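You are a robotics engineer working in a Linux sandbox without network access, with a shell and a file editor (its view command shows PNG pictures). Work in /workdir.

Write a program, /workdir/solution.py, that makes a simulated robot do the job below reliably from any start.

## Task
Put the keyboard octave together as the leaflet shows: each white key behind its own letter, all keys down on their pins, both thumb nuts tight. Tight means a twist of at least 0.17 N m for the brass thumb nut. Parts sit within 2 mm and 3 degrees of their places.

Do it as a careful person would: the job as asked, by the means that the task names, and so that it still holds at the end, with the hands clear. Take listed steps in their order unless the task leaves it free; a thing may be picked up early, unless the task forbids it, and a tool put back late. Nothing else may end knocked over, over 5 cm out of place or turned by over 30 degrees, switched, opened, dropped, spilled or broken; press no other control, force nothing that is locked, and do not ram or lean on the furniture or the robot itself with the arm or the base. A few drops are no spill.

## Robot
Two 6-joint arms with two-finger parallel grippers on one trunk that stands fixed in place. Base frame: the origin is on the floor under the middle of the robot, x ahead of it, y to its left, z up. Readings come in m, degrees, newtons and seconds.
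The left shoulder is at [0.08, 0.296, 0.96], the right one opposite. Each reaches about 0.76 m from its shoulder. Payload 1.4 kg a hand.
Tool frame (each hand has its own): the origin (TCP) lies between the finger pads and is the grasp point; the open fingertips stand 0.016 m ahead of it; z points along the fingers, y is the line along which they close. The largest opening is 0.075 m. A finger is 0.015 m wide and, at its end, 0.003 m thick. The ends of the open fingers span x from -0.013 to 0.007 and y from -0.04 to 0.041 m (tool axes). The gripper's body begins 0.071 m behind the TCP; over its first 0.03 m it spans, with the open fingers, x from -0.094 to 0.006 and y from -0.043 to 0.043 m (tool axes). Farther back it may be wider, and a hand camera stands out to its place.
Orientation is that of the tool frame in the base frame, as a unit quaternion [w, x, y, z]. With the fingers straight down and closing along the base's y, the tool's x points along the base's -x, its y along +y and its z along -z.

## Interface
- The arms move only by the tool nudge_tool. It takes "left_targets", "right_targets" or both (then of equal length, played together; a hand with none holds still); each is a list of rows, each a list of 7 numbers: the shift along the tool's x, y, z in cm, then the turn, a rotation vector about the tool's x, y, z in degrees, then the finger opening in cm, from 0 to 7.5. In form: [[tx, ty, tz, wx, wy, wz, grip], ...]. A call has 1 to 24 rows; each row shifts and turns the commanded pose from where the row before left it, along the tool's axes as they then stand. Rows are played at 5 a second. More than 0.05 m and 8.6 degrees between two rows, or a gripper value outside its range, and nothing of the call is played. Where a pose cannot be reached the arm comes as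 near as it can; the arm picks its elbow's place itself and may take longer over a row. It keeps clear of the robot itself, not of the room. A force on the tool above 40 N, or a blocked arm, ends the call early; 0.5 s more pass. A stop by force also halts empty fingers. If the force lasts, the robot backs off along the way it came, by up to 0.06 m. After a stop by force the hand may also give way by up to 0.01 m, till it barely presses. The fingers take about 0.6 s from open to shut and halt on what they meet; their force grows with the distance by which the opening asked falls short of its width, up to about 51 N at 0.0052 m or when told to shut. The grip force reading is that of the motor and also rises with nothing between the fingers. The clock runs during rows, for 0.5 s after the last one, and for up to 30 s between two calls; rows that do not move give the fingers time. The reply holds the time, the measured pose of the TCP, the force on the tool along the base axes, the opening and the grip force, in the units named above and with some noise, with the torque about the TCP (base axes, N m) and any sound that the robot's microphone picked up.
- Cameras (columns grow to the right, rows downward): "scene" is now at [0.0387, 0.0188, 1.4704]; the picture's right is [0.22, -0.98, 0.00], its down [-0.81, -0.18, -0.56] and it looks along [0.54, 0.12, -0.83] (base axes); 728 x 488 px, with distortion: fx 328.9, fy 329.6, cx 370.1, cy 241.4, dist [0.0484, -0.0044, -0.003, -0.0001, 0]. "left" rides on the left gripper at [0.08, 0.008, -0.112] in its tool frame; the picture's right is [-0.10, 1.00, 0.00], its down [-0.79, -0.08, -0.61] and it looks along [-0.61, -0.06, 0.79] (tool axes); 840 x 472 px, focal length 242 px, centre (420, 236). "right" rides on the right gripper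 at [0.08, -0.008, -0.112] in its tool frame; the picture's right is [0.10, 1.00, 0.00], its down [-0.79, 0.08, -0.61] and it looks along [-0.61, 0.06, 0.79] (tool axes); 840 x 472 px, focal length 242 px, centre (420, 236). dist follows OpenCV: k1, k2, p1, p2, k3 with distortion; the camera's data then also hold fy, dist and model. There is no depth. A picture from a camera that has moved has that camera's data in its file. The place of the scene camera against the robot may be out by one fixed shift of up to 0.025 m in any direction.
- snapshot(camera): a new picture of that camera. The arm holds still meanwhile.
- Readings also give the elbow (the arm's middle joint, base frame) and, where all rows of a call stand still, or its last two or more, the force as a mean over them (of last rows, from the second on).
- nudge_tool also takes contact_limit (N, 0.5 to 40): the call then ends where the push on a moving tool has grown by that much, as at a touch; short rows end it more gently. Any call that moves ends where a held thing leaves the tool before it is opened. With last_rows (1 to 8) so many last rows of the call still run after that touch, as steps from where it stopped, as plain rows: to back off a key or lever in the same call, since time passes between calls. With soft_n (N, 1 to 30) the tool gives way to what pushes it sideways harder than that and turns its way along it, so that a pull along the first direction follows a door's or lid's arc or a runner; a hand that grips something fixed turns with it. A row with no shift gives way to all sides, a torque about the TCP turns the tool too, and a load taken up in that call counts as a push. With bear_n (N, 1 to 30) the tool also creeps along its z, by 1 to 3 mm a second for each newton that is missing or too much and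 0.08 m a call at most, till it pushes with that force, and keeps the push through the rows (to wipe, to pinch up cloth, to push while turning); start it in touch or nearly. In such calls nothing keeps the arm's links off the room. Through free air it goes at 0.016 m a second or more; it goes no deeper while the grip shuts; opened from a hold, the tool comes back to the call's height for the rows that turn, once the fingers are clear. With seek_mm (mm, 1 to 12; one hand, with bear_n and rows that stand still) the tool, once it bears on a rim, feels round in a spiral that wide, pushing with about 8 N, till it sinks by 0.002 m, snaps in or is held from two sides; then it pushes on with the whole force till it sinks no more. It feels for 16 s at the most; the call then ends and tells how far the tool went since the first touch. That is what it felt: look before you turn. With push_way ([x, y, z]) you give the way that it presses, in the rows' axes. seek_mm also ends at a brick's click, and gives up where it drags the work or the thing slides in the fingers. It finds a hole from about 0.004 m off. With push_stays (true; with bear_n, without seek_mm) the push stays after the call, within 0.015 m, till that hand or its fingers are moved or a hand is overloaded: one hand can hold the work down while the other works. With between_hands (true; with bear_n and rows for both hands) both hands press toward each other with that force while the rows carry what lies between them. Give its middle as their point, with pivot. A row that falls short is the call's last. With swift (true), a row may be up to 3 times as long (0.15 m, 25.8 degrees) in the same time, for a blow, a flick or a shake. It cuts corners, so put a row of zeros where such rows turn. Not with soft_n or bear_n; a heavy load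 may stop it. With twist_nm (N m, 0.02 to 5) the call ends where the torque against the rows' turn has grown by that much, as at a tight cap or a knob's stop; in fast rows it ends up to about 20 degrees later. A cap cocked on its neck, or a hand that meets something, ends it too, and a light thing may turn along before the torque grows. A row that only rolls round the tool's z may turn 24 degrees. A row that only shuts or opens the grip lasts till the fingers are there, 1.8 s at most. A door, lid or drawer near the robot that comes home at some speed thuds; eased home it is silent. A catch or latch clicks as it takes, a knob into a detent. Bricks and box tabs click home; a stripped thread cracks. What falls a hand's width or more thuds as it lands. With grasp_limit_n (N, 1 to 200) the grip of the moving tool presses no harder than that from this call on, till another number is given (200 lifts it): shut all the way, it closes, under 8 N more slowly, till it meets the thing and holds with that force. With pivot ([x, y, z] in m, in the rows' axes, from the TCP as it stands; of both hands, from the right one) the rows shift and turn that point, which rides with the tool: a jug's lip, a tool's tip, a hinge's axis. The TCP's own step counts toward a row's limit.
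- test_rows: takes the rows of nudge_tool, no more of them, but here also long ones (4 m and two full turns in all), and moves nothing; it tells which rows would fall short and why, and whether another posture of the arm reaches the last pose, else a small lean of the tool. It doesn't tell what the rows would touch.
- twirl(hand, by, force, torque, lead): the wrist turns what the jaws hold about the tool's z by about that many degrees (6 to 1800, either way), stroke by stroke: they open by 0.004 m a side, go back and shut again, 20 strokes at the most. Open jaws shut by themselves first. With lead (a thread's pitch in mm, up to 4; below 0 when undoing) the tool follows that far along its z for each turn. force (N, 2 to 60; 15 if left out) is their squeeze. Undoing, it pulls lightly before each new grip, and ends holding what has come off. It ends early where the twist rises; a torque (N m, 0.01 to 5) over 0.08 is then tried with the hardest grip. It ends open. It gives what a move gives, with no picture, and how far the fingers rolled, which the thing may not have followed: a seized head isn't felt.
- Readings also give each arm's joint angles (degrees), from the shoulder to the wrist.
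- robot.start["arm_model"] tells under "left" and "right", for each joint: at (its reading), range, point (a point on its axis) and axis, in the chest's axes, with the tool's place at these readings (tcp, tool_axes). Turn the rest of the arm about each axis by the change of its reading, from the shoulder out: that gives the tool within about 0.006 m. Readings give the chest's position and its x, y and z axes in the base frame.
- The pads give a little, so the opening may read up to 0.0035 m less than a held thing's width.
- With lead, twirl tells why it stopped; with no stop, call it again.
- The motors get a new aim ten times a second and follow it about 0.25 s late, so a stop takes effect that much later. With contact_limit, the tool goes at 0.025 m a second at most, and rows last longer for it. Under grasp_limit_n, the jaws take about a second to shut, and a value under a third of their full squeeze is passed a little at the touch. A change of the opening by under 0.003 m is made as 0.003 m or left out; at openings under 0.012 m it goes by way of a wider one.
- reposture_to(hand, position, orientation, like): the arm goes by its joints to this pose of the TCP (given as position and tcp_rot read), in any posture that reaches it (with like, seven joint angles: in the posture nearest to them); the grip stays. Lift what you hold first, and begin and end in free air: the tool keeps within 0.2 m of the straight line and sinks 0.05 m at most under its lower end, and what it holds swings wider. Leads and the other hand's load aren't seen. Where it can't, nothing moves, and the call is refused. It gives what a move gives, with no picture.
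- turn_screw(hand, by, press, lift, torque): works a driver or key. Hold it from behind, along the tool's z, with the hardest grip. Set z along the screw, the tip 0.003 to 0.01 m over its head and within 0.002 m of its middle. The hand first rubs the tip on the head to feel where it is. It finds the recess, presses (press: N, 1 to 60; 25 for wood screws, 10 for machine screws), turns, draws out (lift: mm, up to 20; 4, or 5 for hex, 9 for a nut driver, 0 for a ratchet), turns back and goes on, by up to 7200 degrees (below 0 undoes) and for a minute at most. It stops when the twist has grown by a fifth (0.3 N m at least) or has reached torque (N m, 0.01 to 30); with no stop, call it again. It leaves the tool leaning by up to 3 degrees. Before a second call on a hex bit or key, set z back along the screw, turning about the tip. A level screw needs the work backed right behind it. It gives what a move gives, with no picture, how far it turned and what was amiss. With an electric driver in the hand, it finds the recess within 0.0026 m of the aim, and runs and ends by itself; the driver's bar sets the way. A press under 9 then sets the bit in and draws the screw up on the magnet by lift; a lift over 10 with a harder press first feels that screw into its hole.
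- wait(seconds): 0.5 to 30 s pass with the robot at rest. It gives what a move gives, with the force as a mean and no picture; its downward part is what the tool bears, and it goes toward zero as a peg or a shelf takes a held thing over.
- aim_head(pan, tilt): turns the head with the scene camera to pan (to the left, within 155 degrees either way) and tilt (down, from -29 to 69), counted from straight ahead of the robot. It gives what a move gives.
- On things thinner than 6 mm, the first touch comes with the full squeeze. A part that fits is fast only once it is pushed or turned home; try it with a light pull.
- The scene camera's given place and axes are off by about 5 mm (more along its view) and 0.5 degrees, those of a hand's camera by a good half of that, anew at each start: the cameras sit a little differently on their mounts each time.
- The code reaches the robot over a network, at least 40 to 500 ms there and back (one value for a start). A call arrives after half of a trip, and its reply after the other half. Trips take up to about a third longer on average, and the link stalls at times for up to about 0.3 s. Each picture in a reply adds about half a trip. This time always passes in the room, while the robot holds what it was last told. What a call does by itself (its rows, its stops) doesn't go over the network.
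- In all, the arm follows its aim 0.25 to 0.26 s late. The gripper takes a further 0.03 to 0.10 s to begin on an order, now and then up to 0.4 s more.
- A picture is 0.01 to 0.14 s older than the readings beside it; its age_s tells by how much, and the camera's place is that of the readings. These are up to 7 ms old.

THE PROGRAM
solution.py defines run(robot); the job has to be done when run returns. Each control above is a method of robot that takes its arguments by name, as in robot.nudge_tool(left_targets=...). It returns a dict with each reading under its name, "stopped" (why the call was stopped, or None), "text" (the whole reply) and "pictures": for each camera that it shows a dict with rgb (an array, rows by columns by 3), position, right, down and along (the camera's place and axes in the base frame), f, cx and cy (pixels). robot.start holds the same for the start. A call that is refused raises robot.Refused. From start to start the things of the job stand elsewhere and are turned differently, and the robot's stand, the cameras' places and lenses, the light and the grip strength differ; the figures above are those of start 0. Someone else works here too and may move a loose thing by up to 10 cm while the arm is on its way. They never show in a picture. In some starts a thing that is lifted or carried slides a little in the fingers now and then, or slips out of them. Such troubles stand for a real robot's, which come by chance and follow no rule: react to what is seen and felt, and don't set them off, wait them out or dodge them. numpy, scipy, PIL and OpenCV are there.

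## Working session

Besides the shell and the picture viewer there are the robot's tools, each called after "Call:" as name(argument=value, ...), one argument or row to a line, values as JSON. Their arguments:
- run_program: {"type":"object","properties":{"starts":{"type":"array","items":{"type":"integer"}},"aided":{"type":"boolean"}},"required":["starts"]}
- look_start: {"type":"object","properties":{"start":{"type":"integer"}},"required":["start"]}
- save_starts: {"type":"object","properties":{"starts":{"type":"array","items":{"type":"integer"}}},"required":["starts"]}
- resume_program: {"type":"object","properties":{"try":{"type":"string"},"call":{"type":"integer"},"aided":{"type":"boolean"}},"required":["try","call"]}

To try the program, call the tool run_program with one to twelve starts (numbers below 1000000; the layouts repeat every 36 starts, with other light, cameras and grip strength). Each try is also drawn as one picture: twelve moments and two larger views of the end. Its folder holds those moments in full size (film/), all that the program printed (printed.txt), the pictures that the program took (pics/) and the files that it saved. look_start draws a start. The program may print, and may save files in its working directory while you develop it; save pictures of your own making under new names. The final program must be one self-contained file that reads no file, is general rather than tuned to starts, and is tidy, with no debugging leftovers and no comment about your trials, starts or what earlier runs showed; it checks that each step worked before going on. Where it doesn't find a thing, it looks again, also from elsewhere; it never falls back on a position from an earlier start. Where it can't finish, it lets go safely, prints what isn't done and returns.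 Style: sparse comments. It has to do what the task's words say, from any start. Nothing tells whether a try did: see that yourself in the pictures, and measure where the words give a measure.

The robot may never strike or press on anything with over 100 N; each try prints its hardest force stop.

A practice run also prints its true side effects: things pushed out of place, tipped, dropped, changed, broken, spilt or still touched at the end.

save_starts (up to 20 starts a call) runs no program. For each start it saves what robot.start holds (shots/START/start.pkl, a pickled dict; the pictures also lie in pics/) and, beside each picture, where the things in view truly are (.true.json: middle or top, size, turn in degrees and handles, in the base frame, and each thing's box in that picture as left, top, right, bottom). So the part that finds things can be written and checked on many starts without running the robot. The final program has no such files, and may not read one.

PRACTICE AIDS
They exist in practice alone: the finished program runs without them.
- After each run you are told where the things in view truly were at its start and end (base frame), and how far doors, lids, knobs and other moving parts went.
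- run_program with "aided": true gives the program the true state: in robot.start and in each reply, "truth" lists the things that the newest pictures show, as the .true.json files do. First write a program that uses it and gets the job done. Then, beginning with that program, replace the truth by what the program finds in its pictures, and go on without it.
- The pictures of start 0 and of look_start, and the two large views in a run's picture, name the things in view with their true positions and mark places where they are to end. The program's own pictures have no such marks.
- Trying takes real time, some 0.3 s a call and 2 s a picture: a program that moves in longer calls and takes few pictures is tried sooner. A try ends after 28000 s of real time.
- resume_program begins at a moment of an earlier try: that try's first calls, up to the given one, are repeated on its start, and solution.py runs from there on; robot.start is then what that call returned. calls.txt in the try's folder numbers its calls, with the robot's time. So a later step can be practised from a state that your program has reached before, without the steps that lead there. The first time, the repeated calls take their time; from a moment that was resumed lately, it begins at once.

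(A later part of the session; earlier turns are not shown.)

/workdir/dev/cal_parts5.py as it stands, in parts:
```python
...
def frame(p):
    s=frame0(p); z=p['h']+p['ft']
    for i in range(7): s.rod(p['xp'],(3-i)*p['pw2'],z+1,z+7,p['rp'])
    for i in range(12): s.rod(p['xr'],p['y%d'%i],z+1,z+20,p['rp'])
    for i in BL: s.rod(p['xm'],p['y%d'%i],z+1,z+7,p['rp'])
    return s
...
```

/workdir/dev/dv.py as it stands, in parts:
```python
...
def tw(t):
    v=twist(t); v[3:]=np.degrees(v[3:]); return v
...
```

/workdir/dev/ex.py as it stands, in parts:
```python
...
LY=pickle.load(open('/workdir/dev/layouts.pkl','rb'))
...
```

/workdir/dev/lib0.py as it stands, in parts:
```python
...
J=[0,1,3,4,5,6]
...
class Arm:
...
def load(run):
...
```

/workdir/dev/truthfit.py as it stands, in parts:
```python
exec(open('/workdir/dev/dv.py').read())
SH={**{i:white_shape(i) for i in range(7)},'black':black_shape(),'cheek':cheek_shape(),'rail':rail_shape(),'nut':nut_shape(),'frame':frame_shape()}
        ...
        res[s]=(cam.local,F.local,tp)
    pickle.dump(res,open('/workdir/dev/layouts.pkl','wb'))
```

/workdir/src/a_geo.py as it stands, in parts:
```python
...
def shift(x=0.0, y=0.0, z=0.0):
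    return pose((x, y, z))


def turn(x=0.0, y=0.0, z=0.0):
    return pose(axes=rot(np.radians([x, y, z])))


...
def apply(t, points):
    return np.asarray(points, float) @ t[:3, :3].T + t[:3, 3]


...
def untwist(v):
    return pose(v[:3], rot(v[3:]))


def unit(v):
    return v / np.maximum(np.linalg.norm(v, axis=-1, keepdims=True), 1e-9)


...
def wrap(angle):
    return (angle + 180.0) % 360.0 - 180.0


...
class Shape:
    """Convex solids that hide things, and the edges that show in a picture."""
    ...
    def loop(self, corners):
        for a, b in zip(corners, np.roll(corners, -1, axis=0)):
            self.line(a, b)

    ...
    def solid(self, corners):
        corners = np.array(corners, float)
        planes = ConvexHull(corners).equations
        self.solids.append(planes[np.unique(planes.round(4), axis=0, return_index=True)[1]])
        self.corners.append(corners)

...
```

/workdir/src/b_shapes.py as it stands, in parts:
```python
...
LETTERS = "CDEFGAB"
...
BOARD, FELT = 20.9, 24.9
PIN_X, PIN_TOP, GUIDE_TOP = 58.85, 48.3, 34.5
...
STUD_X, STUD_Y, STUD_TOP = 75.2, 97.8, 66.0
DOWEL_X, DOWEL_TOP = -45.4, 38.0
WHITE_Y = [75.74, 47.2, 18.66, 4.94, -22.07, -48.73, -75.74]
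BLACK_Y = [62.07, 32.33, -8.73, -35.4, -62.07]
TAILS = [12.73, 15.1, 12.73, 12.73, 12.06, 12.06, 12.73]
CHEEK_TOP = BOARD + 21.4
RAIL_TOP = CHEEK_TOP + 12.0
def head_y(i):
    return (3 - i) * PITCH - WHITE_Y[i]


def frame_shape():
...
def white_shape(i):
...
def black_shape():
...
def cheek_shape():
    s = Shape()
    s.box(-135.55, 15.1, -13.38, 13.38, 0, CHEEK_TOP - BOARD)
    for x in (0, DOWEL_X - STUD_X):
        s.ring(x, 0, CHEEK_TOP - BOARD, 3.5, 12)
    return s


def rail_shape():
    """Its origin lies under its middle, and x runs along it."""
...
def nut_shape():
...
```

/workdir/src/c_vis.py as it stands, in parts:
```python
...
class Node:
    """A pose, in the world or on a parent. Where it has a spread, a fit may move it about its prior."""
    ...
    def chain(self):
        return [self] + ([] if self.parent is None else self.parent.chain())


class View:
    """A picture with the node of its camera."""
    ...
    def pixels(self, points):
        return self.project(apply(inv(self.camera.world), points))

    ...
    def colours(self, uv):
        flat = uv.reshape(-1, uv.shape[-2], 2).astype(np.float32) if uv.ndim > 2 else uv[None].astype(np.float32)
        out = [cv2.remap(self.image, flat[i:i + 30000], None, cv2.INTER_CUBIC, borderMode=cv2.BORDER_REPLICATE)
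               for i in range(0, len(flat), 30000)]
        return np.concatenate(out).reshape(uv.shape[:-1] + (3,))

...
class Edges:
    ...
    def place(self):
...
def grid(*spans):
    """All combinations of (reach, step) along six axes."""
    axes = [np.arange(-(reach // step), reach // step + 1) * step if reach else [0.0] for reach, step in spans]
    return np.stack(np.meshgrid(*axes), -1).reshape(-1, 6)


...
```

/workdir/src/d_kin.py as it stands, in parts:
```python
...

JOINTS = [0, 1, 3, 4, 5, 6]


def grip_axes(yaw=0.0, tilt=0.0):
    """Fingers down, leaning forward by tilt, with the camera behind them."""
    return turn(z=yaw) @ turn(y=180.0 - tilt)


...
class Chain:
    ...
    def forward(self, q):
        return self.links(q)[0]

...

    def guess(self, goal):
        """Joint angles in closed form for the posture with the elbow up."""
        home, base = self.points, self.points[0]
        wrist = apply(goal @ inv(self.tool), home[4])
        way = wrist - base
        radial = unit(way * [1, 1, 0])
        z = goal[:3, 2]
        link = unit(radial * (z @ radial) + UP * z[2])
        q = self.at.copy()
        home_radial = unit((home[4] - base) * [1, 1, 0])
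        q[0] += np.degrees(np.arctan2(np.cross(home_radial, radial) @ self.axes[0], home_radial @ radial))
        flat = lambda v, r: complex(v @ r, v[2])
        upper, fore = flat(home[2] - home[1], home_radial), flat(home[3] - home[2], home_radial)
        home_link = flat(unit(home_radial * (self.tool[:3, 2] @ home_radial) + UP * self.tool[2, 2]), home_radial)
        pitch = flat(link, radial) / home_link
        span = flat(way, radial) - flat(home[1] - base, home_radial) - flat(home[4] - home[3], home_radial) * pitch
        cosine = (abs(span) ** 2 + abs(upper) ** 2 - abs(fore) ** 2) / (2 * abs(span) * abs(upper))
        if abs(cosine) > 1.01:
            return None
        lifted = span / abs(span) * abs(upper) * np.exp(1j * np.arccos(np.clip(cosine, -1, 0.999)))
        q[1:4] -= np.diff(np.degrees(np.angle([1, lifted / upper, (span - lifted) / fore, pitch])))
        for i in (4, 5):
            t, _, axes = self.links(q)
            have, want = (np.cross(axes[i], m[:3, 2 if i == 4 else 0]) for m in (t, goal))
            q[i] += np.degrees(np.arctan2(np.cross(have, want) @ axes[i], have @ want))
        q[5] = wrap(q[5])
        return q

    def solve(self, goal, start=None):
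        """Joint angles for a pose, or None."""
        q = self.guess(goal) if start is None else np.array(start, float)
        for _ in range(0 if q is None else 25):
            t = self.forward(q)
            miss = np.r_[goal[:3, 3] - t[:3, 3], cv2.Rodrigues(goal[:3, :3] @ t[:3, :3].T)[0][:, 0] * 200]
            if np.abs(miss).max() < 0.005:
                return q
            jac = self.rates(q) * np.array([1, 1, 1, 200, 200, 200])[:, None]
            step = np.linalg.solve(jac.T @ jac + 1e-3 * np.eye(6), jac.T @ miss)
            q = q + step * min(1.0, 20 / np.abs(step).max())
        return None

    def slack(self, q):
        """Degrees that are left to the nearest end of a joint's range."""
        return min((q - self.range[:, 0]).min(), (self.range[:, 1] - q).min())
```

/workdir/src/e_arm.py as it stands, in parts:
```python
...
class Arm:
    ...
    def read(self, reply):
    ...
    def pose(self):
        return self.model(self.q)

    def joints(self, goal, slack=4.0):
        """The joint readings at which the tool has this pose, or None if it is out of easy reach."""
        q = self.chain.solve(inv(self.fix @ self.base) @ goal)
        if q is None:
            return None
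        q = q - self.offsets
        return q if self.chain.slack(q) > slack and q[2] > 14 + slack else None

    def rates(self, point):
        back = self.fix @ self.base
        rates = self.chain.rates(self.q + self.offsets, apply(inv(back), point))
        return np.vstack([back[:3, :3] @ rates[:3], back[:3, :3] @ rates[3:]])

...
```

View /tmp/a.png

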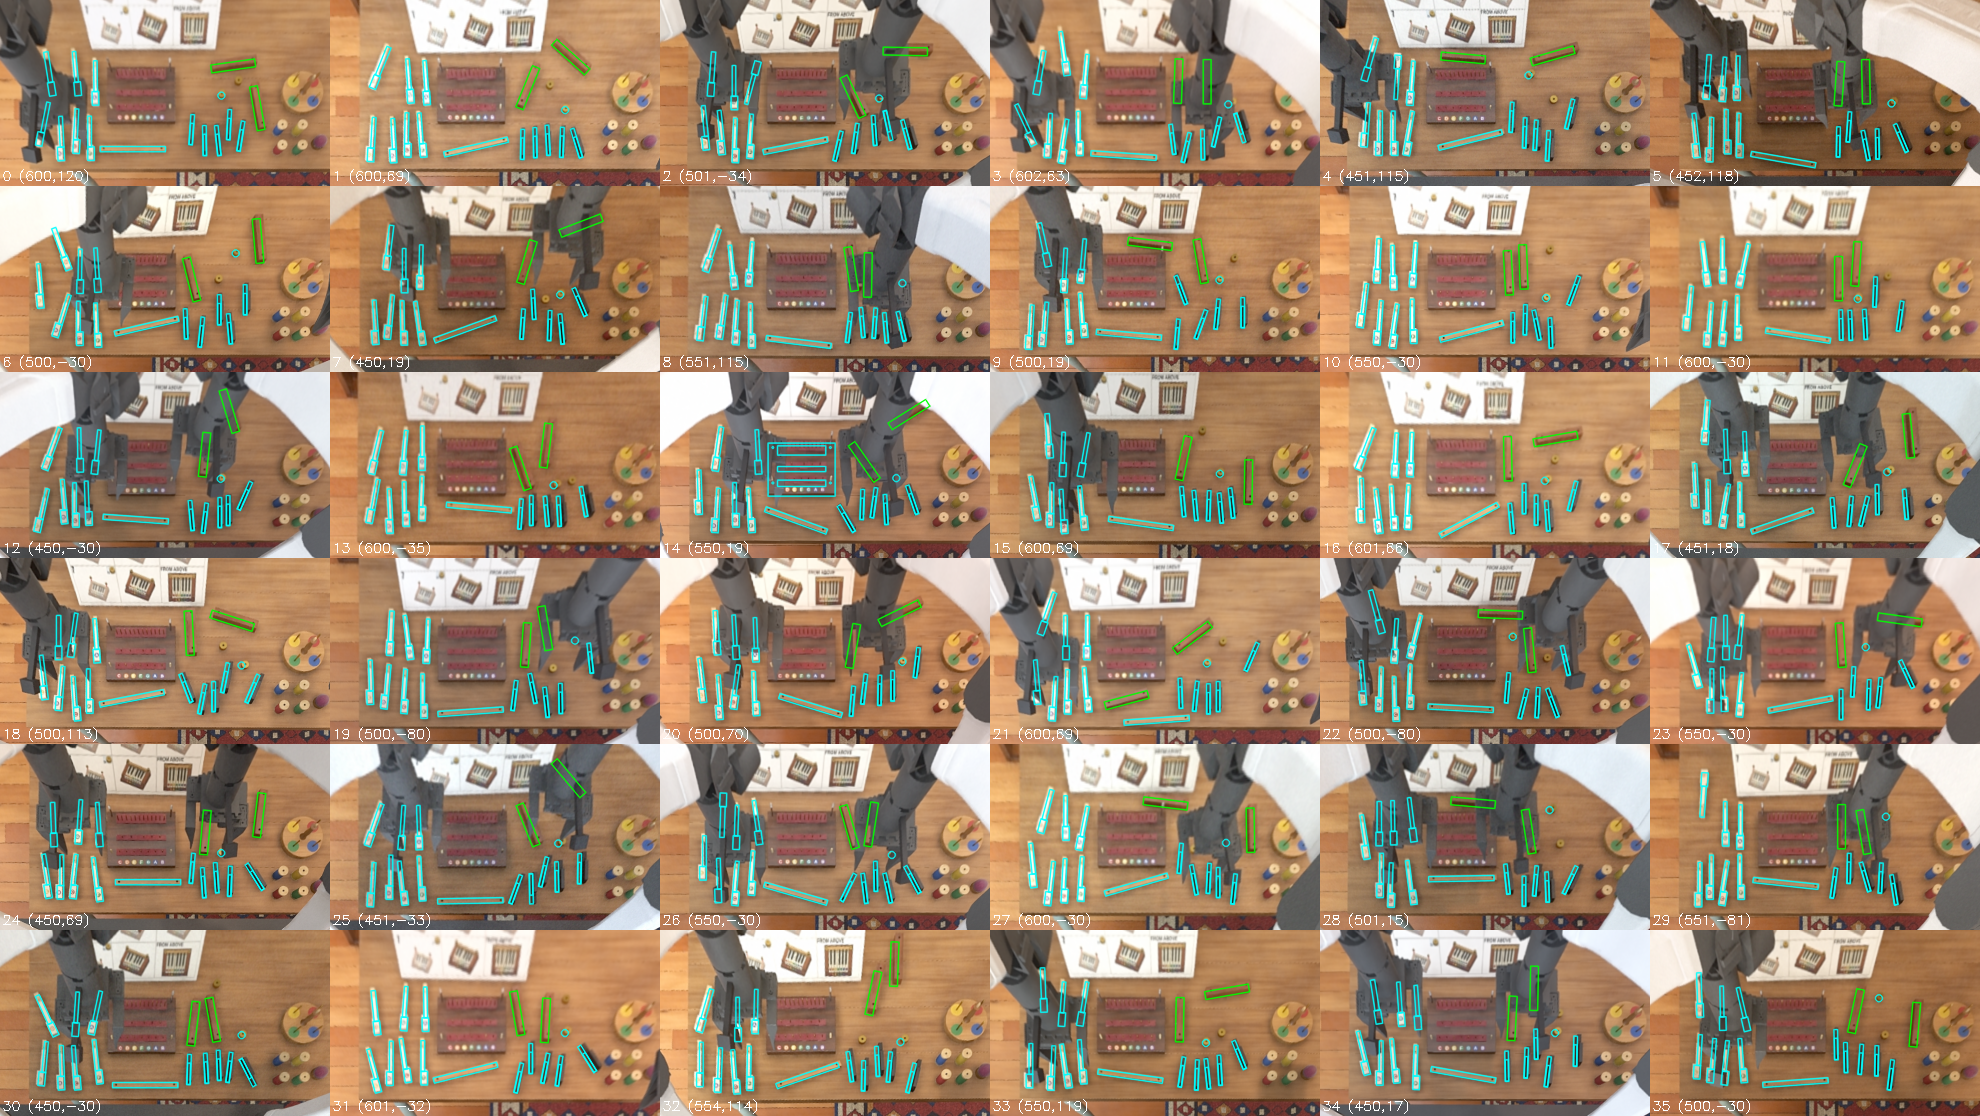

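```bash
cd /workdir && cat > /tmp/v.py <<'E'
exec(open('/workdir/dev/ex.py').read())
L=load(11); st=L[0][2]
class R: start=st
for h in('left',):
    A=Arm(R,h); T=A.chain.forward(A.aim); aim=A.aim.copy(); X=[];Y=[]
    for n,kw,r,tag in L[1:]:
        if h+'_targets' not in kw: continue
        for row in kw[h+'_targets']:
            T=T@untwist(np.r_[np.array(row[:3])*10,np.radians(row[3:6])]); aim=A.chain.solve(T,aim)
        A.read(r); J=A.chain.rates(A.q); X.append(aim-A.q); Y.append((J[:3].T@A.force/1000+J[3:].T@A.moment)*180/np.pi)
    X,Y=np.array(X),np.array(Y)
    for j in range(6):
        p=np.polyfit(X[:,j],Y[:,j],1); print(j,'Nm/deg',p.round(3),'res %.3f'%np.std(Y[:,j]-np.polyval(p,X[:,j])),'range',X[:,j].min().round(1),X[:,j].max().round(1))
# leaflet
ims=[]
for s in (11,13,31,16):
    st=pickle.load(open('/workdir/shots/%d/start.pkl'%s,'rb')); c,F,tp=LY[s]; v=View(st['pictures']['scene'],Node(c))
    g=v.rgb.min(2); m=(g>0.72*np.percentile(g,99)).astype(np.uint8); m=cv2.morphologyEx(m,cv2.MORPH_CLOSE,np.ones((3,3)))
    p=v.pixels(apply(F,[[200,0,100]]))[0]
    cs=[k for k in cv2.findContours(m,cv2.RETR_EXTERNAL,cv2.CHAIN_APPROX_NONE)[0] if cv2.pointPolygonTest(k,tuple(map(float,p)),False)>0][0]
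    quad=cv2.approxPolyDP(cv2.convexHull(cs),6,True)[:,0].astype(float)
    from scipy.optimize import least_squares
    def cor(x): return apply(F@shift(x[0],x[1])@turn(z=x[5])@turn(y=x[4]),[[0,a*x[2],b*x[3]] for a in(1,-1) for b in(0,1)])
    f=lambda x:(v.pixels(cor(x))[:,None]-quad[None])
    x0=np.array([145,0,200,300,15,0.]); idx=np.linalg.norm(f(x0),axis=2).argmin(1)
    o=least_squares(lambda x:f(x)[range(4),idx].ravel(),x0); print(s,len(quad),o.x,np.abs(o.fun).max())
    y,x=np.meshgrid(np.arange(-250,250,3.),np.arange(-290,-200,1.)); im=v.colours(v.pixels(apply(F,np.stack([x,y,0*x],-1)))); pr=np.linalg.norm(np.diff(im.mean(1),axis=0),axis=1); print('  front edge',-289.5+pr.argmax(),pr.max())
    x,y=np.meshgrid(np.arange(-230,100,3.),np.arange(350,470,1.)); im=v.colours(v.pixels(apply(F,np.stack([x,y,0*x],-1)))); pr=np.linalg.norm(np.diff(np.median(im,1),axis=0),axis=1); print('  left edge',350.5+pr.argmax(),pr.max())
E
OMP_NUM_THREADS=1 python3 /tmp/v.py
```

```text
0 Nm/deg [ 0.05 -0.02] res 0.242 range -0.5 0.3
1 Nm/deg [-1.42 -0.18] res 0.572 range -1.3 2.2
2 Nm/deg [-1.49  0.14] res 0.718 range -0.7 1.6
3 Nm/deg [0.1  0.17] res 0.501 range -2.2 1.7
4 Nm/deg [-0.04  0.02] res 0.091 range -1.1 0.6
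5 Nm/deg [-0.03 -0.01] res 0.052 range -0.2 0.4
11 4 [176.57 -17.85 210.48 299.55  30.39   0.14] 0.29320495913037803
  front edge -240.5 21.544384
  left edge 351.5 6.2825007
13 4 [177.09   4.63 213.16 300.82  30.23  -0.08] 0.4881280264819452
  front edge -242.5 17.662241
  left edge 390.5 5.057597
31 4 [173.14  27.98 212.51 302.44  31.76  -1.55] 0.12801585735491017
  front edge -242.5 25.91457
  left edge 386.5 5.5445075
16 4 [165.55  17.3  213.07 303.95  29.11   0.05] 0.48462582119630326
  front edge -242.5 29.351458
  left edge 355.5 34.699234
```

```bash
cd /workdir && python3 - <<'E'
s=open('src/d_kin.py').read()
a=s.index('    def guess(self, goal):'); b=s.index('    def solve(self')
s=s[:a]+'''    def guess(self, goals):
        """Joint angles for many poses in closed form, with the elbow up. They are nan out of reach."""
        home, base = self.points, self.points[0]
        way = (goals @ np.r_[apply(inv(self.tool), home[4]), 1])[:, :3] - base
        radial, home_radial = unit(way * [1, 1, 0]), unit((home[4] - base) * [1, 1, 0])
        flat = lambda v, r: (v * r).sum(-1) + 1j * v[..., 2]
        about = lambda i, angles: Rotation.from_rotvec(np.outer(np.nan_to_num(angles), self.axes[i])).as_matrix()
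        upper, fore = flat(home[2] - home[1], home_radial), flat(home[3] - home[2], home_radial)
        pitch = np.exp(1j * np.angle(flat(goals[:, :3, 2], radial) / flat(self.tool[:3, 2], home_radial)))
        span = flat(way, radial) - flat(home[1] - base, home_radial) - flat(home[4] - home[3], home_radial) * pitch
        cosine = (abs(span) ** 2 + abs(upper) ** 2 - abs(fore) ** 2) / (2 * abs(span) * abs(upper))
        lifted = span / abs(span) * abs(upper) * np.exp(1j * np.arccos(np.clip(cosine, -1, 1)))
        q = np.zeros((len(goals), 6))
        q[:, 0] = np.arctan2(np.cross(home_radial, radial) @ self.axes[0], radial @ home_radial)
        q[:, 1:4] = -np.diff(np.angle([1 + 0 * span, lifted / upper, (span - lifted) / fore, pitch]), axis=0).T
        left = (about(0, q[:, 0]) @ about(1, q[:, 1:4].sum(1))).transpose(0, 2, 1) @ goals[:, :3, :3]
        for i, column in ((4, 2), (5, 0)):
            have, want = np.cross(self.axes[i], self.tool[:3, column]), np.cross(self.axes[i], left[:, :, column])
            q[:, i] = np.arctan2(np.cross(have, want) @ self.axes[i], want @ have)
            left = about(i, -q[:, i]) @ left
        q = np.degrees(q) + self.at
        q[:, 3::2] = wrap(q[:, 3::2])
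        return np.where(np.abs(cosine[:, None]) < 1, q, np.nan)

'''+s[b:]
s=s.replace('''    def solve(self, goal, start=None):
        """Joint angles for a pose, or None."""
        q = self.guess(goal) if start is None else np.array(start, float)
        for _ in range(0 if q is None else 25):''','''    def solve(self, goal, start=None):
        """Joint angles for a pose, or None."""
        q = self.guess(goal[None])[0] if start is None else np.array(start, float)
        for _ in range(0 if np.isnan(q[0]) else 25):''')
s=s.replace('''        """Degrees that are left to the nearest end of a joint's range."""
        return min((q - self.range[:, 0]).min(), (self.range[:, 1] - q).min())''','''        """Degrees that are left to the nearest end of a joint's range, or to the stretched elbow."""
        return np.nan_to_num(np.minimum(np.minimum(q - self.range[:, 0], self.range[:, 1] - q).min(-1),
                                        (q[..., 2] - STRETCHED) / 1.5), nan=-1.0)''')
s=s.replace('JOINTS = [0, 1, 3, 4, 5, 6]\n','JOINTS = [0, 1, 3, 4, 5, 6]\nSTRETCHED = 18.0\n')
open('src/d_kin.py','w').write(s)
s=open('src/e_arm.py').read()
s=s.replace('''        q = q - self.offsets
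        return q if self.chain.slack(q) > slack and q[2] > 14 + slack else None
''','''        return q - self.offsets if self.chain.slack(q - self.offsets) > slack else None

    def slack(self, goals):
        return self.chain.slack(self.chain.guess(inv(self.fix @ self.base) @ goals) - self.offsets)
''')
open('src/e_arm.py','w').write(s)
E
cat > /tmp/v.py <<'E'
exec(open('/workdir/dev/ex.py').read())
st=pickle.load(open('/workdir/shots/5/start.pkl','rb'))
class R: start=st
A=Arm(R,'left'); rng=np.random.default_rng(0)
G=np.array([shift(*rng.uniform([250,-100,760],[700,500,900]))@grip_axes(rng.uniform(-100,100),rng.uniform(-10,50)) for i in range(3000)])
t=time.time(); Q=A.chain.guess(G); print(time.time()-t); ok=A.slack(G)>0; print(ok.mean(), np.max([np.abs(tw(inv(A.chain.forward(q))@g)) for q,g in zip(Q[ok][:300],G[ok])],0))
print('max radial for slack>8 at tip z=745/790; rows tilt, columns yaw against radial')
for z in (745,790):
  for tilt in (-15,0,10,20,30,40,45,50,55):
    o=[]
    for yaw in (0,20,40,60,80,100,120):
        r=np.arange(200,800,2.); g=np.array([shift(60+x,300,z)@grip_axes(yaw,tilt)@shift(-6,0,-17) for x in r]); k=A.slack(g)>8
        o.append('%3d-%3d'%(r[k].min(),r[k].max()) if k.any() else '   -   ')
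    print(z,'%3d'%tilt,' '.join(o))
E
OMP_NUM_THREADS=1 python3 /tmp/v.py
```

```text
0.0030853748321533203
0.638 [0.06 0.06 0.01 0.   0.   0.  ]
max radial for slack>8 at tip z=745/790; rows tilt, columns yaw against radial
745 -15 200-406 200-412 200-432 200-462 200-498 200-538 200-488
745   0 200-478 200-482 200-488 200-502 200-518 200-534 200-270
745  10 200-524 200-524 200-524 200-526 200-528 200-528    -   
745  20 200-570 200-566 200-560 200-548 200-534 200-520    -   
745  30 222-614 214-610 200-594 200-568 200-538 354-504    -   
745  40 268-656 256-650 222-626 200-588 200-538    -       -   
745  45 288-676 276-668 234-642 200-596 222-538    -       -   
745  50 306-694 292-686 244-656 200-604 270-536    -       -   
745  55 320-712 306-700 252-668 200-612 322-532    -       -   
790 -15 200-390 200-396 200-416 200-450 200-492 200-534 200-488
790   0 200-472 200-476 200-484 200-496 200-512 200-528 200-270
790  10 200-518 200-518 200-518 200-520 200-520 200-522    -   
790  20 200-564 200-560 200-554 200-542 200-528 200-510    -   
790  30 200-610 200-604 200-588 200-564 200-532 354-488    -   
790  40 252-654 240-646 200-622 200-584 200-534    -       -   
790  45 278-674 264-666 214-638 200-592 222-534    -       -   
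790  50 302-694 286-684 228-654 200-602 270-532    -       -   
790  55 322-712 306-700 242-668 200-610 322-528    -       -   
```

```bash
cd /workdir && cat >> src/b_shapes.py <<'E'


def leaflet_shape():
    s = Shape(6.0)
    card = [(0, -212, 0), (0, 212, 0), (151, 212, 261), (151, -212, 261)]
    s.loop(card)
    s.solid(card + [(230, -212, 0), (230, 212, 0)])
    return s


SHAPES = {"black": black_shape(), "cheek": cheek_shape(), "rail": rail_shape(), "nut": nut_shape(),
          "frame": frame_shape(), "leaflet": leaflet_shape(), **{k: white_shape(i) for i, k in enumerate(LETTERS)}}
LIKENESS = {"cheek": [EYE, shift(DOWEL_X - STUD_X) @ turn(z=180)], "rail": [EYE, turn(z=180)],
            "nut": [turn(z=a) for a in range(0, 360, 20)]}
E
cat > src/g_plan.py <<'E'


# ---------------------------------------------------------------- planning

class Part(Node):
    def __init__(self, kind, local, parent=None):
        super().__init__(local, SHAPES[kind], parent)
        self.kind = kind

    @property
    def middle(self):
        return apply(self.world, middle_of(self.kind))


def middle_of(kind):
    corners = np.vstack(SHAPES[kind].corners)
    return (corners.min(0) + corners.max(0)) / 2 * [1, 1, 0]


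def alike(kind):
    """The turns that leave a part of this kind as it was."""
    return np.array(LIKENESS.get(kind, [EYE]))


def body_points(kind):
    """Points on the underside of a part."""
    low, high = (np.array([f(c, axis=0) for c in SHAPES[kind].corners]) for f in (np.min, np.max))
    return np.array([(x, y, 0.0) for a, b in zip(low, high) if a[2] < 5
                     for x in np.linspace(a[0], b[0], int((b[0] - a[0]) / 11) + 2)
                     for y in np.linspace(a[1], b[1], int((b[1] - a[1]) / 15) + 2)])


def hand_points(arm, opening):
    """Points on the fingers, and a little outside the gripper's body and the camera."""
    finger = [(6, 17), (6, 9), (6, 0), (6, -12), (6, -27), (7, -45), (-7.7, 13), (-15, 5), (-23, -4), (-34, -16), (-48, -32)]
    points = [(x, side * (opening / 2 + y), z) for x, z in finger for side in (1, -1)
              for y in (0, np.interp(z, [-42, -11.5, 17], [20, 7.7, 3]))]
    wide = 47 + opening / 4
    points += [(x, y, -54 + min(x + 50, 0) / 4) for x in np.linspace(-98, 15, 7) for y in np.linspace(-wide, wide, 7)]
    housing = [(x + 9 * (1 if arm.name == "right" else -1), y, z) for x in (-23, -8, 8, 23) for y in (-23, 0, 23) for z in (-26, 3)]
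    return np.vstack([points, apply(arm.mount, housing)])


def finger_pose(x, y, z, yaw, tilt):
    """The tool's pose that has the lowest corner of the fingers at this place."""
    return shift(x, y, z) @ grip_axes(yaw, tilt) @ shift(-6, 0, -17)


class Grasp:
    """A hold of a part: along is where the finger ends lie on it, and tip how high."""

    def __init__(self, along, tip, tilt, width, yaw=0, aside=0.0, final=False, cost=0.0):
        self.pose = finger_pose(along, aside, tip, yaw, tilt)
        self.tip, self.tilt, self.width, self.final = tip, tilt, width, final
        self.cost = cost + ((tilt - 20) / 30) ** 2


def grasps_of(kind):
    out = []
    for tilt in (5, 12, 20, 28, 36, 42, 47, 51):
        if kind in LETTERS:
            i = LETTERS.index(kind)
            tip = 10.0 if kind == "F" else 4.0
            out += [Grasp(x + tilt / 4, tip, tilt, TAILS[i], final=tilt < 45, cost=cost) for x, cost in ((-30, 0), (-46, 0.5))]
            out += [Grasp(x, 4, tilt, TAILS[i], yaw, cost=0.3) for x, yaw in ((-62, 0), (-45, 180), (-10, 180), (16, 180))]
            out += [Grasp(-113, 4, tilt, 22.5, 0, head_y(i), cost=0.3), Grasp(-95, 4, tilt, 22.5, 180, head_y(i), cost=0.3)]
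        elif kind == "black":
            out += [Grasp(x, 17.5, tilt, 10.4, final=tilt < 45, cost=cost) for x, cost in ((-22, 0), (-38, 0.5))]
            out += [Grasp(x, 17.5, tilt, 10.4, yaw, cost=0.3) for x, yaw in ((-64, 0), (-18, 180), (-45, 180))]
        elif kind == "cheek":
            out += [Grasp(x, 13, tilt, 26.8, final=tilt < 45, cost=cost) for x, cost in ((-38, 0), (-56, 0.4))]
            out += [Grasp(x, 9, tilt, 26.8, cost=cost) for x, cost in ((-75, 0.2), (-100, 0.5), (-122, 1.0))]
        elif kind == "rail":
            out += [Grasp(x, 4, tilt, 17.8, final=tilt < 40, cost=cost) for x, cost in ((-55, 0), (-30, 0.3), (-78, 0.4), (0, 0.8))]
        else:
            out.append(Grasp(tilt / 8 - 6, 3, tilt, 23.7, final=tilt < 50))
    return out


class Relief:
    """How high things stand on the table, on a grid."""
    CORNER, CELL, SIZE = np.array([100.0, -760.0]), 2.0, (450, 720)

    def __init__(self, things, clutter):
        self.heights = clutter.astype(np.float32)
        for thing in things:
            self.add(thing)
        self.grow()

    @classmethod
    def cells(cls, points):
        return (points[..., :2] - cls.CORNER) / cls.CELL

    @classmethod
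    def patch(cls, points):
        mask = np.zeros(cls.SIZE, np.uint8)
        return cv2.fillConvexPoly(mask, cv2.convexHull(np.round(cls.cells(points)[:, ::-1]).astype(np.int32)), 1) > 0

    def add(self, thing):
        solids = list(thing.shape.corners)
        if thing.kind == "leaflet":
            solids = [np.array([(x, y, (a + 12) * 1.73) for x in (a - 6, 240) for y in (-218, 218)]) for a in range(0, 150, 12)]
        if thing.kind == "frame":
            solids += [np.array([(x + dx, y, z) for dx in (-3, 3) for y in (-80, 80)])
                       for x, z in ((PIN_X, PIN_TOP), (1.7, GUIDE_TOP), (-46.4, GUIDE_TOP))]
            solids += [np.array([(STUD_X + dx, y + dy, STUD_TOP) for dx in (-6, 6) for dy in (-6, 6)]) for y in (STUD_Y, -STUD_Y)]
        for corners in solids:
            corners = apply(thing.world, corners)
            self.heights = np.maximum(self.heights, self.patch(corners) * np.float32(corners[:, 2].max() - TABLE))

    def grow(self):
        self.grown = [cv2.dilate(self.heights, cv2.getStructuringElement(cv2.MORPH_ELLIPSE, (n, n))) for n in (3, 9, 17)]

    @classmethod
    def sample(cls, layer, poses, points):
        """The layer's values under these points at each pose, and the points' heights."""
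        world = points.astype(np.float32) @ poses[:, :3, :3].transpose(0, 2, 1).astype(np.float32) + poses[:, None, :3, 3]
        cells = np.clip(np.round(cls.cells(world)).astype(int), 0, np.array(cls.SIZE) - 1)
        return layer[cells[..., 0], cells[..., 1]], world[..., 2] - TABLE

    def room(self, poses, points, margin=0):
        """The least height of the points above what stands under them, at each pose."""
        under, height = self.sample(self.grown[margin], poses, points)
        return (height - under).min(1)


def strain(arm, tools, opening, relief=None):
    """What it costs to bring the tool to each pose from above. It is infinite where that can't be done."""
    slack = np.minimum(arm.slack(tools), arm.slack(shift(z=40) @ tools))
    cost = np.where(slack > 7, 10 / np.maximum(slack, 1), np.inf)
    able = np.nonzero(slack > 7)[0]
    if relief is not None and len(able):
        points = hand_points(arm, opening)
        cost[able] += np.where(relief.room(tools[able], points) > 0, relief.room(tools[able], points, 1) <= 0, np.inf)
    return cost


class Planner:
    """Finds holds and resting places that lead a part of one kind to its seat."""

    def __init__(self, arms, kind, relief, ground):
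        self.kind, self.relief, self.ground = kind, relief, ground
        self.holds = [(arm, grasp) for arm in arms for grasp in grasps_of(kind)]

    def table(self, poses, seated=False):
        """Costs of each hold at each pose, and the pose among its likenesses that it suits best."""
        options = poses[:, None] @ alike(self.kind)
        costs = np.full((len(self.holds),) + options.shape[:2], np.inf)
        for cost, (arm, grasp) in zip(costs, self.holds):
            if grasp.final or not seated:
                cost[:] = grasp.cost + strain(arm, options.reshape(-1, 4, 4) @ grasp.pose, grasp.width + 10,
                                              None if seated else self.relief).reshape(cost.shape)
        return costs.min(2), options[np.arange(len(poses)), costs.argmin(2)]

    def spots(self):
        """Free resting places and their costs."""
        yaws = [0] if self.kind == "nut" else range(0, 360 // len(alike(self.kind)), 15)
        cells = np.argwhere(self.ground[::8, ::8] & (self.relief.grown[1][::8, ::8] == 0)) * 8 * Relief.CELL + Relief.CORNER
        poses = np.concatenate([np.tile(shift(z=TABLE) @ turn(z=yaw) @ shift(*-middle_of(self.kind)), (len(cells), 1, 1))
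                                for yaw in yaws])
        poses[:, :2, 3] += np.tile(cells, (len(yaws), 1))
        points = body_points(self.kind)
        poses = poses[Relief.sample(self.ground, poses, points)[0].all(1) & (self.relief.room(poses, points, 1) > -1)]
        costs = 0.7 * (self.relief.room(poses, points, 2) < -1)
        keep = np.random.default_rng(0).permutation(len(poses))[:2500 // len(alike(self.kind))]
        return poses[keep], costs[keep]

    def routes(self, seat, stops):
        """For each hold the cost of the rest of the way, and where it sets the part down (None is the seat)."""
        cost = self.table(seat[None], True)[0][:, 0]
        ends = [None] * len(cost)
        if stops:
            poses, extra = self.spots()
            table, turned = self.table(poses)
            for _ in range(stops if len(poses) else 0):
                onward = table + (table + cost[:, None]).min(0) + extra + 4
                for i, spot in enumerate(onward.argmin(1)):
                    if onward[i, spot] < cost[i] or self.parking:
                        cost[i], ends[i] = onward[i, spot], turned[i, spot]
        return cost, ends

    def carry(self, start, seat, parking=False):
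        """The first leg from start: cost, arm, grasp, the pose to take the part for and where to set it down."""
        self.parking = parking
        first, turned = (t[:, 0] for t in self.table(start[None]))
        best = (np.inf,)
        for stops in ((2,) if parking else (0, 2)) if np.isfinite(first).any() else ():
            if best[0] > 7:
                cost, ends = self.routes(seat, stops)
                cost = cost + first + np.array([np.inf if parking and end is None else 0 for end in ends])
                i = cost.argmin()
                best = (cost[i], *self.holds[i], turned[i], ends[i])
        return best if np.isfinite(best[0]) else None

    def drag(self, start):
        """A way to draw a part nearer with a fingertip on its top: the arm and the tool's first and last pose."""
        corners = np.vstack(SHAPES[self.kind].corners)
        low, high = corners.min(0), corners.max(0)
        top = 16.0 if self.kind in LETTERS else high[2]
        ends = {"nut": [(0, 0)], "black": [(-68, 0), (-12, 0)]}.get(self.kind, [(low[0] + 15, 0), (high[0] - 15, 0)])
        middle, points, options = middle_of(self.kind), body_points(self.kind), []
        for arm in {arm for arm, _ in self.holds}:
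            for x, y in ends:
                spot = np.array([x, middle[1] if x < middle[0] else y, top])
                first = apply(start, spot)
                radial = np.degrees(np.arctan2(*(first - arm.chain.points[0])[1::-1]))
                for way in radial + np.arange(-60, 61, 15):
                    poses = trail(start, spot, middle, -turn(z=way)[:3, 0] * 10, 15)
                    hits = np.cumsum(self.relief.room(poses, points) < -1)
                    for n in (5, 9, 14):
                        for tilt in (30, 40, 48, 54):
                            tools = np.array([finger_pose(*apply(p, spot), radial, tilt) for p in poses[:n + 1:n // 4]]
                                             + [finger_pose(*apply(poses[n], spot), radial, tilt)])
                            cost = strain(arm, tools, 0, self.relief).max() + tilt / 30 + n / 15 + hits[n] / 2
                            if np.isfinite(cost) and Relief.sample(self.ground, poses[n:n + 1], points)[0].mean() > 0.7:
                                options.append((cost, poses[n], arm, tools[0], tools[-1]))
        if not options:
            return None
        after = self.table(np.array([option[1] for option in options]))[0].min(0)
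        return options[np.argmin(np.minimum(after, 9) + [option[0] for option in options])][2:]


def trail(start, spot, middle, step, count):
    """The poses of a part that is drawn along by one spot, and swings in behind it."""
    poses = [start]
    for _ in range(count):
        point = apply(poses[-1], spot)
        lever = (point - apply(poses[-1], middle)) * [1.6, 1.6, 0]
        swing = np.degrees(np.cross(lever, step)[2] / (lever @ lever + 400))
        poses.append(shift(*point + step) @ turn(z=swing) @ shift(*-point) @ poses[-1])
    return np.array(poses)


def seats():
    """Name, kind and pose on the frame of each part, in the leaflet's order."""
    out = [(f"key {k}", k, shift(PIN_X, y, FELT)) for k, y in zip(LETTERS, WHITE_Y)]
    out += [(f"black key {k} sharp", "black", shift(PIN_X, y, FELT)) for k, y in zip("CDFGA", BLACK_Y)]
    sides = (("left", STUD_Y), ("right", -STUD_Y))
    out += [(f"{side} cheek block", "cheek", shift(STUD_X, y, BOARD)) for side, y in sides]
    out += [("stop rail", "rail", shift(STUD_X, 0, CHEEK_TOP) @ turn(z=90))]
    return out + [(f"{side} thumb nut", "nut", shift(STUD_X, y, RAIL_TOP)) for side, y in sides]
E
cat > dev/simplan.py <<'E'
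exec(open('/workdir/dev/dv.py').read())
LY=pickle.load(open('/workdir/dev/layouts.pkl','rb'))
def sim(s):
    st=pickle.load(open('/workdir/shots/%d/start.pkl'%s,'rb'))
    class R: start=st
    arms=[Arm(R,'left'),Arm(R,'right')]; c,F,tp=LY[s]
    parts=[Part(LETTERS[k] if k in range(7) else k,T) for k,T in tp if k!='frame']; frame=Part('frame',F); leaf=Part('leaflet',F@shift(168))
    pts=np.vstack([apply(p.world,np.vstack(p.shape.corners)) for p in parts+[frame]])
    ground=cv2.dilate(Relief.patch(pts).astype(np.uint8),np.ones((7,7)))>0
    clutter=Relief.patch(apply(F,[[x,y,0] for x in(-200,100) for y in(-490,-700)]))*55.
    tx=max(370,pts[:,0].min()+84); goal=shift(tx-F[0,3])@F; out='%d (%d,%d)->%d:'%(s,F[0,3],F[1,3],tx)
    lane=np.vstack([apply(T,[[x,y,0] for x in(-96,92) for y in(-118,118)]) for T in(F,goal)]); lane=Relief.patch(lane)
    placed=[]
    def bring(name,kind,seat,part=None,extra=None):
        o=''
        for leg in range(5):
            best=None
            for p in [part] if part else [p for p in parts if p.kind==kind]:
                rel=Relief([x for x in parts if x is not p]+placed+[frame,leaf]+(extra or []),clutter); P=Planner(arms,kind,rel,ground&~lane if extra else ground)
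                r=P.carry(p.world,seat,bool(extra))
                if r and(best is None or r[0]<best[0][0]): best=(r,p)
                if best and best[0][0]<6: break
            if best is None:
                d=P.drag(p.world)
                if d is None: return o+'FAIL'
                a,t0,t1=d; sp=apply(inv(p.world),apply(t0,[6,0,17])); st_=(t1-t0)[:3,3]; p.local=trail(p.world,sp,middle_of(kind),st_/10,10)[-1]; o+='d'; continue
            (cost,arm,g,turned,end),p=best; o+=arm.name[0].upper()+str(g.tilt)
            if end is None: parts.remove(p); p.local=seat; placed.append(p); return o
            p.local=end
            if extra: return o
        return o+'LOOP'
    for p in list(parts):
        if Relief.sample(lane,p.world[None],body_points(p.kind))[0].any():
            seat=[t for n,k,t in seats() if k==p.kind][0]; out+=' park %s %s'%(p.kind,bring('',p.kind,goal@seat,p,[Part('frame',goal)]))
    frame.local=goal; out+=' |'
    for name,kind,seat in seats():
        if kind=='nut' and not any(p.kind=='nut' for p in parts): parts.append(Part('nut',[T for k,T in tp if k=='nut'][0] if any(k=='nut' for k,T in tp) else F@shift(0,-300)))
        out+=' '+kind[0]+':'+bring(name,kind,goal@seat)
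    return out
for s in map(int,sys.argv[1:]):
    t=time.time(); print(sim(s),'%.0fs'%(time.time()-t),flush=True)
E
export OMP_NUM_THREADS=1; (python3 dev/simplan.py $(seq 0 2 35) > /tmp/o1 2>&1 &  python3 dev/simplan.py $(seq 1 2 35) > /tmp/o2 2>&1; wait); cat /tmp/o1 /tmp/o2 | sort -n
```

```text
                         ~~~^^^
                         ~~~~~^^^^^^^^^^^^^^^^^^^^^
      ^
    d=P.drag(p.world)
    out+=' '+kind[0]+':'+bring(name,kind,goal@seat)
    t=time.time(); print(sim(s),'%.0fs'%(time.time()-t),flush=True)
  File "/workdir/dev/simplan.py", line 24, in bring
  File "/workdir/dev/simplan.py", line 38, in sim
  File "/workdir/dev/simplan.py", line 41, in <module>
0 (600,120)->469: park rail FAIL | C:L20 D:L42 E:L20 F:L20 G:L42 A:L36 B:L20 b:L28 b:L28 b:R42 b:R36 b:R28 c:R20L28 c:dR36 r:dL20 n:R28L20 n:R28 5s
Traceback (most recent call last):
UnboundLocalError: cannot access local variable 'P' where it is not associated with a value
1 (600,69)->462: park rail FAIL | C:L20 D:L36L20 E:L20 F:L20 G:L36 A:L36 B:L28 b:L28 b:R36 b:R28 b:R28 b:R28 c:R36L36 c:dR36 r:FAIL n:R47 n:R28 5s
2 (501,-34)->370: park black dR20 park rail FAIL | C:L20 D:L28 E:L20 F:L20 G:L20 A:L20R28 B:L28 b:R20 b:R20 b:R20 b:R20R20 b:R20 c:R20 c:dR28 r:FAIL n:R28 n:R20 7s
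3 (602,63)->460: park rail FAIL | C:L20 D:L42 E:L20 F:L20 G:L36L20 A:L42 B:L28 b:L28 b:L28 b:R28 b:R28 b:R20L28 c:R28L36 c:R42 r:dL20 n:R47 n:R28 7s
4 (451,115)->370: park rail FAIL | C:L20 D:L28 E:L20 F:L20 G:L20R20 A:L20 B:L20 b:L20 b:L20 b:L20 b:L28 b:R20 c:dR28L20 c:R51R20 r:dR20 n:L36 n:R20 9s
5 (452,118)->370: | C:L20 D:L20 E:L20 F:L20 G:L20 A:L20 B:L20 b:L20 b:L20 b:L20 b:R20 b:R20 c:L28 c:R20 r:R28 n:L42 n:R20 2s
6 (500,-30)->370: park rail FAIL | C:L20 D:L28 E:L20 F:L20 G:L20 A:L28 B:L28 b:R20 b:R20 b:R20 b:R20 b:R20 c:R20 c:R36 r:FAIL n:R28 n:R28 3s
7 (450,19)->370: park rail FAIL | C:L20 D:L28 E:L20 F:L20 G:L20 A:L20 B:L20 b:L20 b:R20 b:R20 b:R20 b:R20 c:R28 c:R47R20 r:dL20 n:R28 n:R20 4s
8 (551,115)->414: park rail FAIL | C:L20 D:L42 E:L20 F:L20 G:L28 A:L28 B:L20 b:L20 b:L28 b:L28 b:R28 b:R20 c:R28L20 c:R28 r:FAIL n:R47 n:R28 3s
9 (500,19)->370: park rail FAIL | C:L20 D:L36 E:L20 F:L20 G:L20 A:L28 B:L20 b:R20 b:R20 b:R20 b:R20 b:R20 c:R28 c:dR36 r:FAIL n:R28 n:R20 3s
10 (550,-30)->412: park rail FAIL | C:L20 D:L36 E:L20 F:L20 G:L28 A:L36 B:L28 b:R20 b:R20 b:R20 b:R20 b:R20 c:R28 c:R28 r:dR36 n:R28 n:R20 3s
11 (600,-30)->467: park rail FAIL | C:L20 D:L42 E:L28 F:L28 G:L42 A:L42 B:L42 b:R28 b:R28 b:R20 b:R28 b:R20 c:R36 c:R36 r:FAIL n:R36 n:R20 2s
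12 (450,-30)->370: park rail FAIL | C:L20 D:L20 E:L20 F:L20 G:L20 A:L28 B:L20 b:R20 b:R20 b:R20 b:R20 b:R20 c:R36 c:R20 r:FAIL n:R28 n:R20 3s
13 (600,-35)->467: park rail FAIL | C:L20 D:L36 E:L28 F:L28 G:L42 A:L42 B:L42 b:R28 b:R28 b:R20 b:R20 b:R20 c:R36 c:R42 r:FAIL n:R36 n:R20 2s
15 (600,69)->466: park rail dFAIL | C:L20 D:L28L20 E:L20 F:L20 G:L36 A:L36 B:L28 b:L36 b:R36 b:R28 b:R28 b:R28 c:R28L42 c:R42 r:L28 n:R47 n:R28 5s
17 (451,18)->370: park rail L20 | C:L20 D:L28 E:L20 F:L20 G:L20 A:L20 B:L20 b:L20 b:R20 b:R20 b:R20 b:R20 c:R28 c:R28 r:L20 n:R28 n:R20 2s
19 (500,-80)->370: park rail FAIL | C:L20 D:L28 E:L20 F:R20 G:L28 A:L28 B:L36 b:R20 b:R20 b:R20 b:R20 b:R20 c:R20 c:R28 r:FAIL n:R20 n:R20 2s
21 (600,69)->447: park cheek dL20 park rail R20 | C:L20 D:L42L20 E:L20 F:L20 G:L36 A:L42 B:L20 b:L36 b:R36 b:R28 b:R28 b:R28 c:L28 c:dR28 r:R36 n:R47 n:R28 4s
23 (550,-30)->416: park rail FAIL | C:L20 D:L28 E:L20 F:L20 G:L28 A:L36 B:L28 b:R20 b:R20 b:R20 b:R20 b:R20 c:R28 c:dR28 r:dR20 n:R28 n:R20 3s
25 (451,-33)->370: | C:L20 D:L20 E:L20 F:L20 G:L20 A:L20 B:L28 b:R20 b:R20L20 b:R20 b:R20 b:R20 c:R42 c:R20 r:L20 n:R20 n:R20 2s
27 (600,-30)->465: park rail FAIL | C:L20 D:L42 E:L28 F:L28 G:L42 A:L42 B:L42 b:R28 b:R28 b:R20 b:R20 b:R20 c:R36 c:dR36 r:FAIL n:R36 n:R28 3s
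29 (551,-81)->413: park rail FAIL | C:L20 D:L36R28 E:L20 F:L28 G:L36 A:L36 B:L42 b:R20 b:R20 b:R20 b:R20 b:R20 c:R28 c:R28 r:FAIL n:R28 n:R28 3s
31 (601,-32)->462: park rail FAIL | C:L20 D:L36 E:L28 F:L28 G:L42 A:L42 B:L36 b:R28 b:R28 b:R20 b:R20 b:R20 c:R36 c:R28 r:FAIL n:R36 n:R28 3s
33 (550,119)->421: park rail FAIL | C:L20 D:L42 E:L20 F:L20 G:L36 A:L36 B:L20 b:L20 b:L20 b:L28 b:R28 b:R28 c:L42 c:dR28 r:FAIL n:L36 n:R28 3s
35 (500,-30)->371: park rail FAIL | C:L20 D:L28 E:L20 F:L20 G:L28 A:L28 B:L28 b:R20 b:R20 b:R20 b:R20 b:R20 c:R28 c:R20 r:FAIL n:R28 n:R28 3s
```

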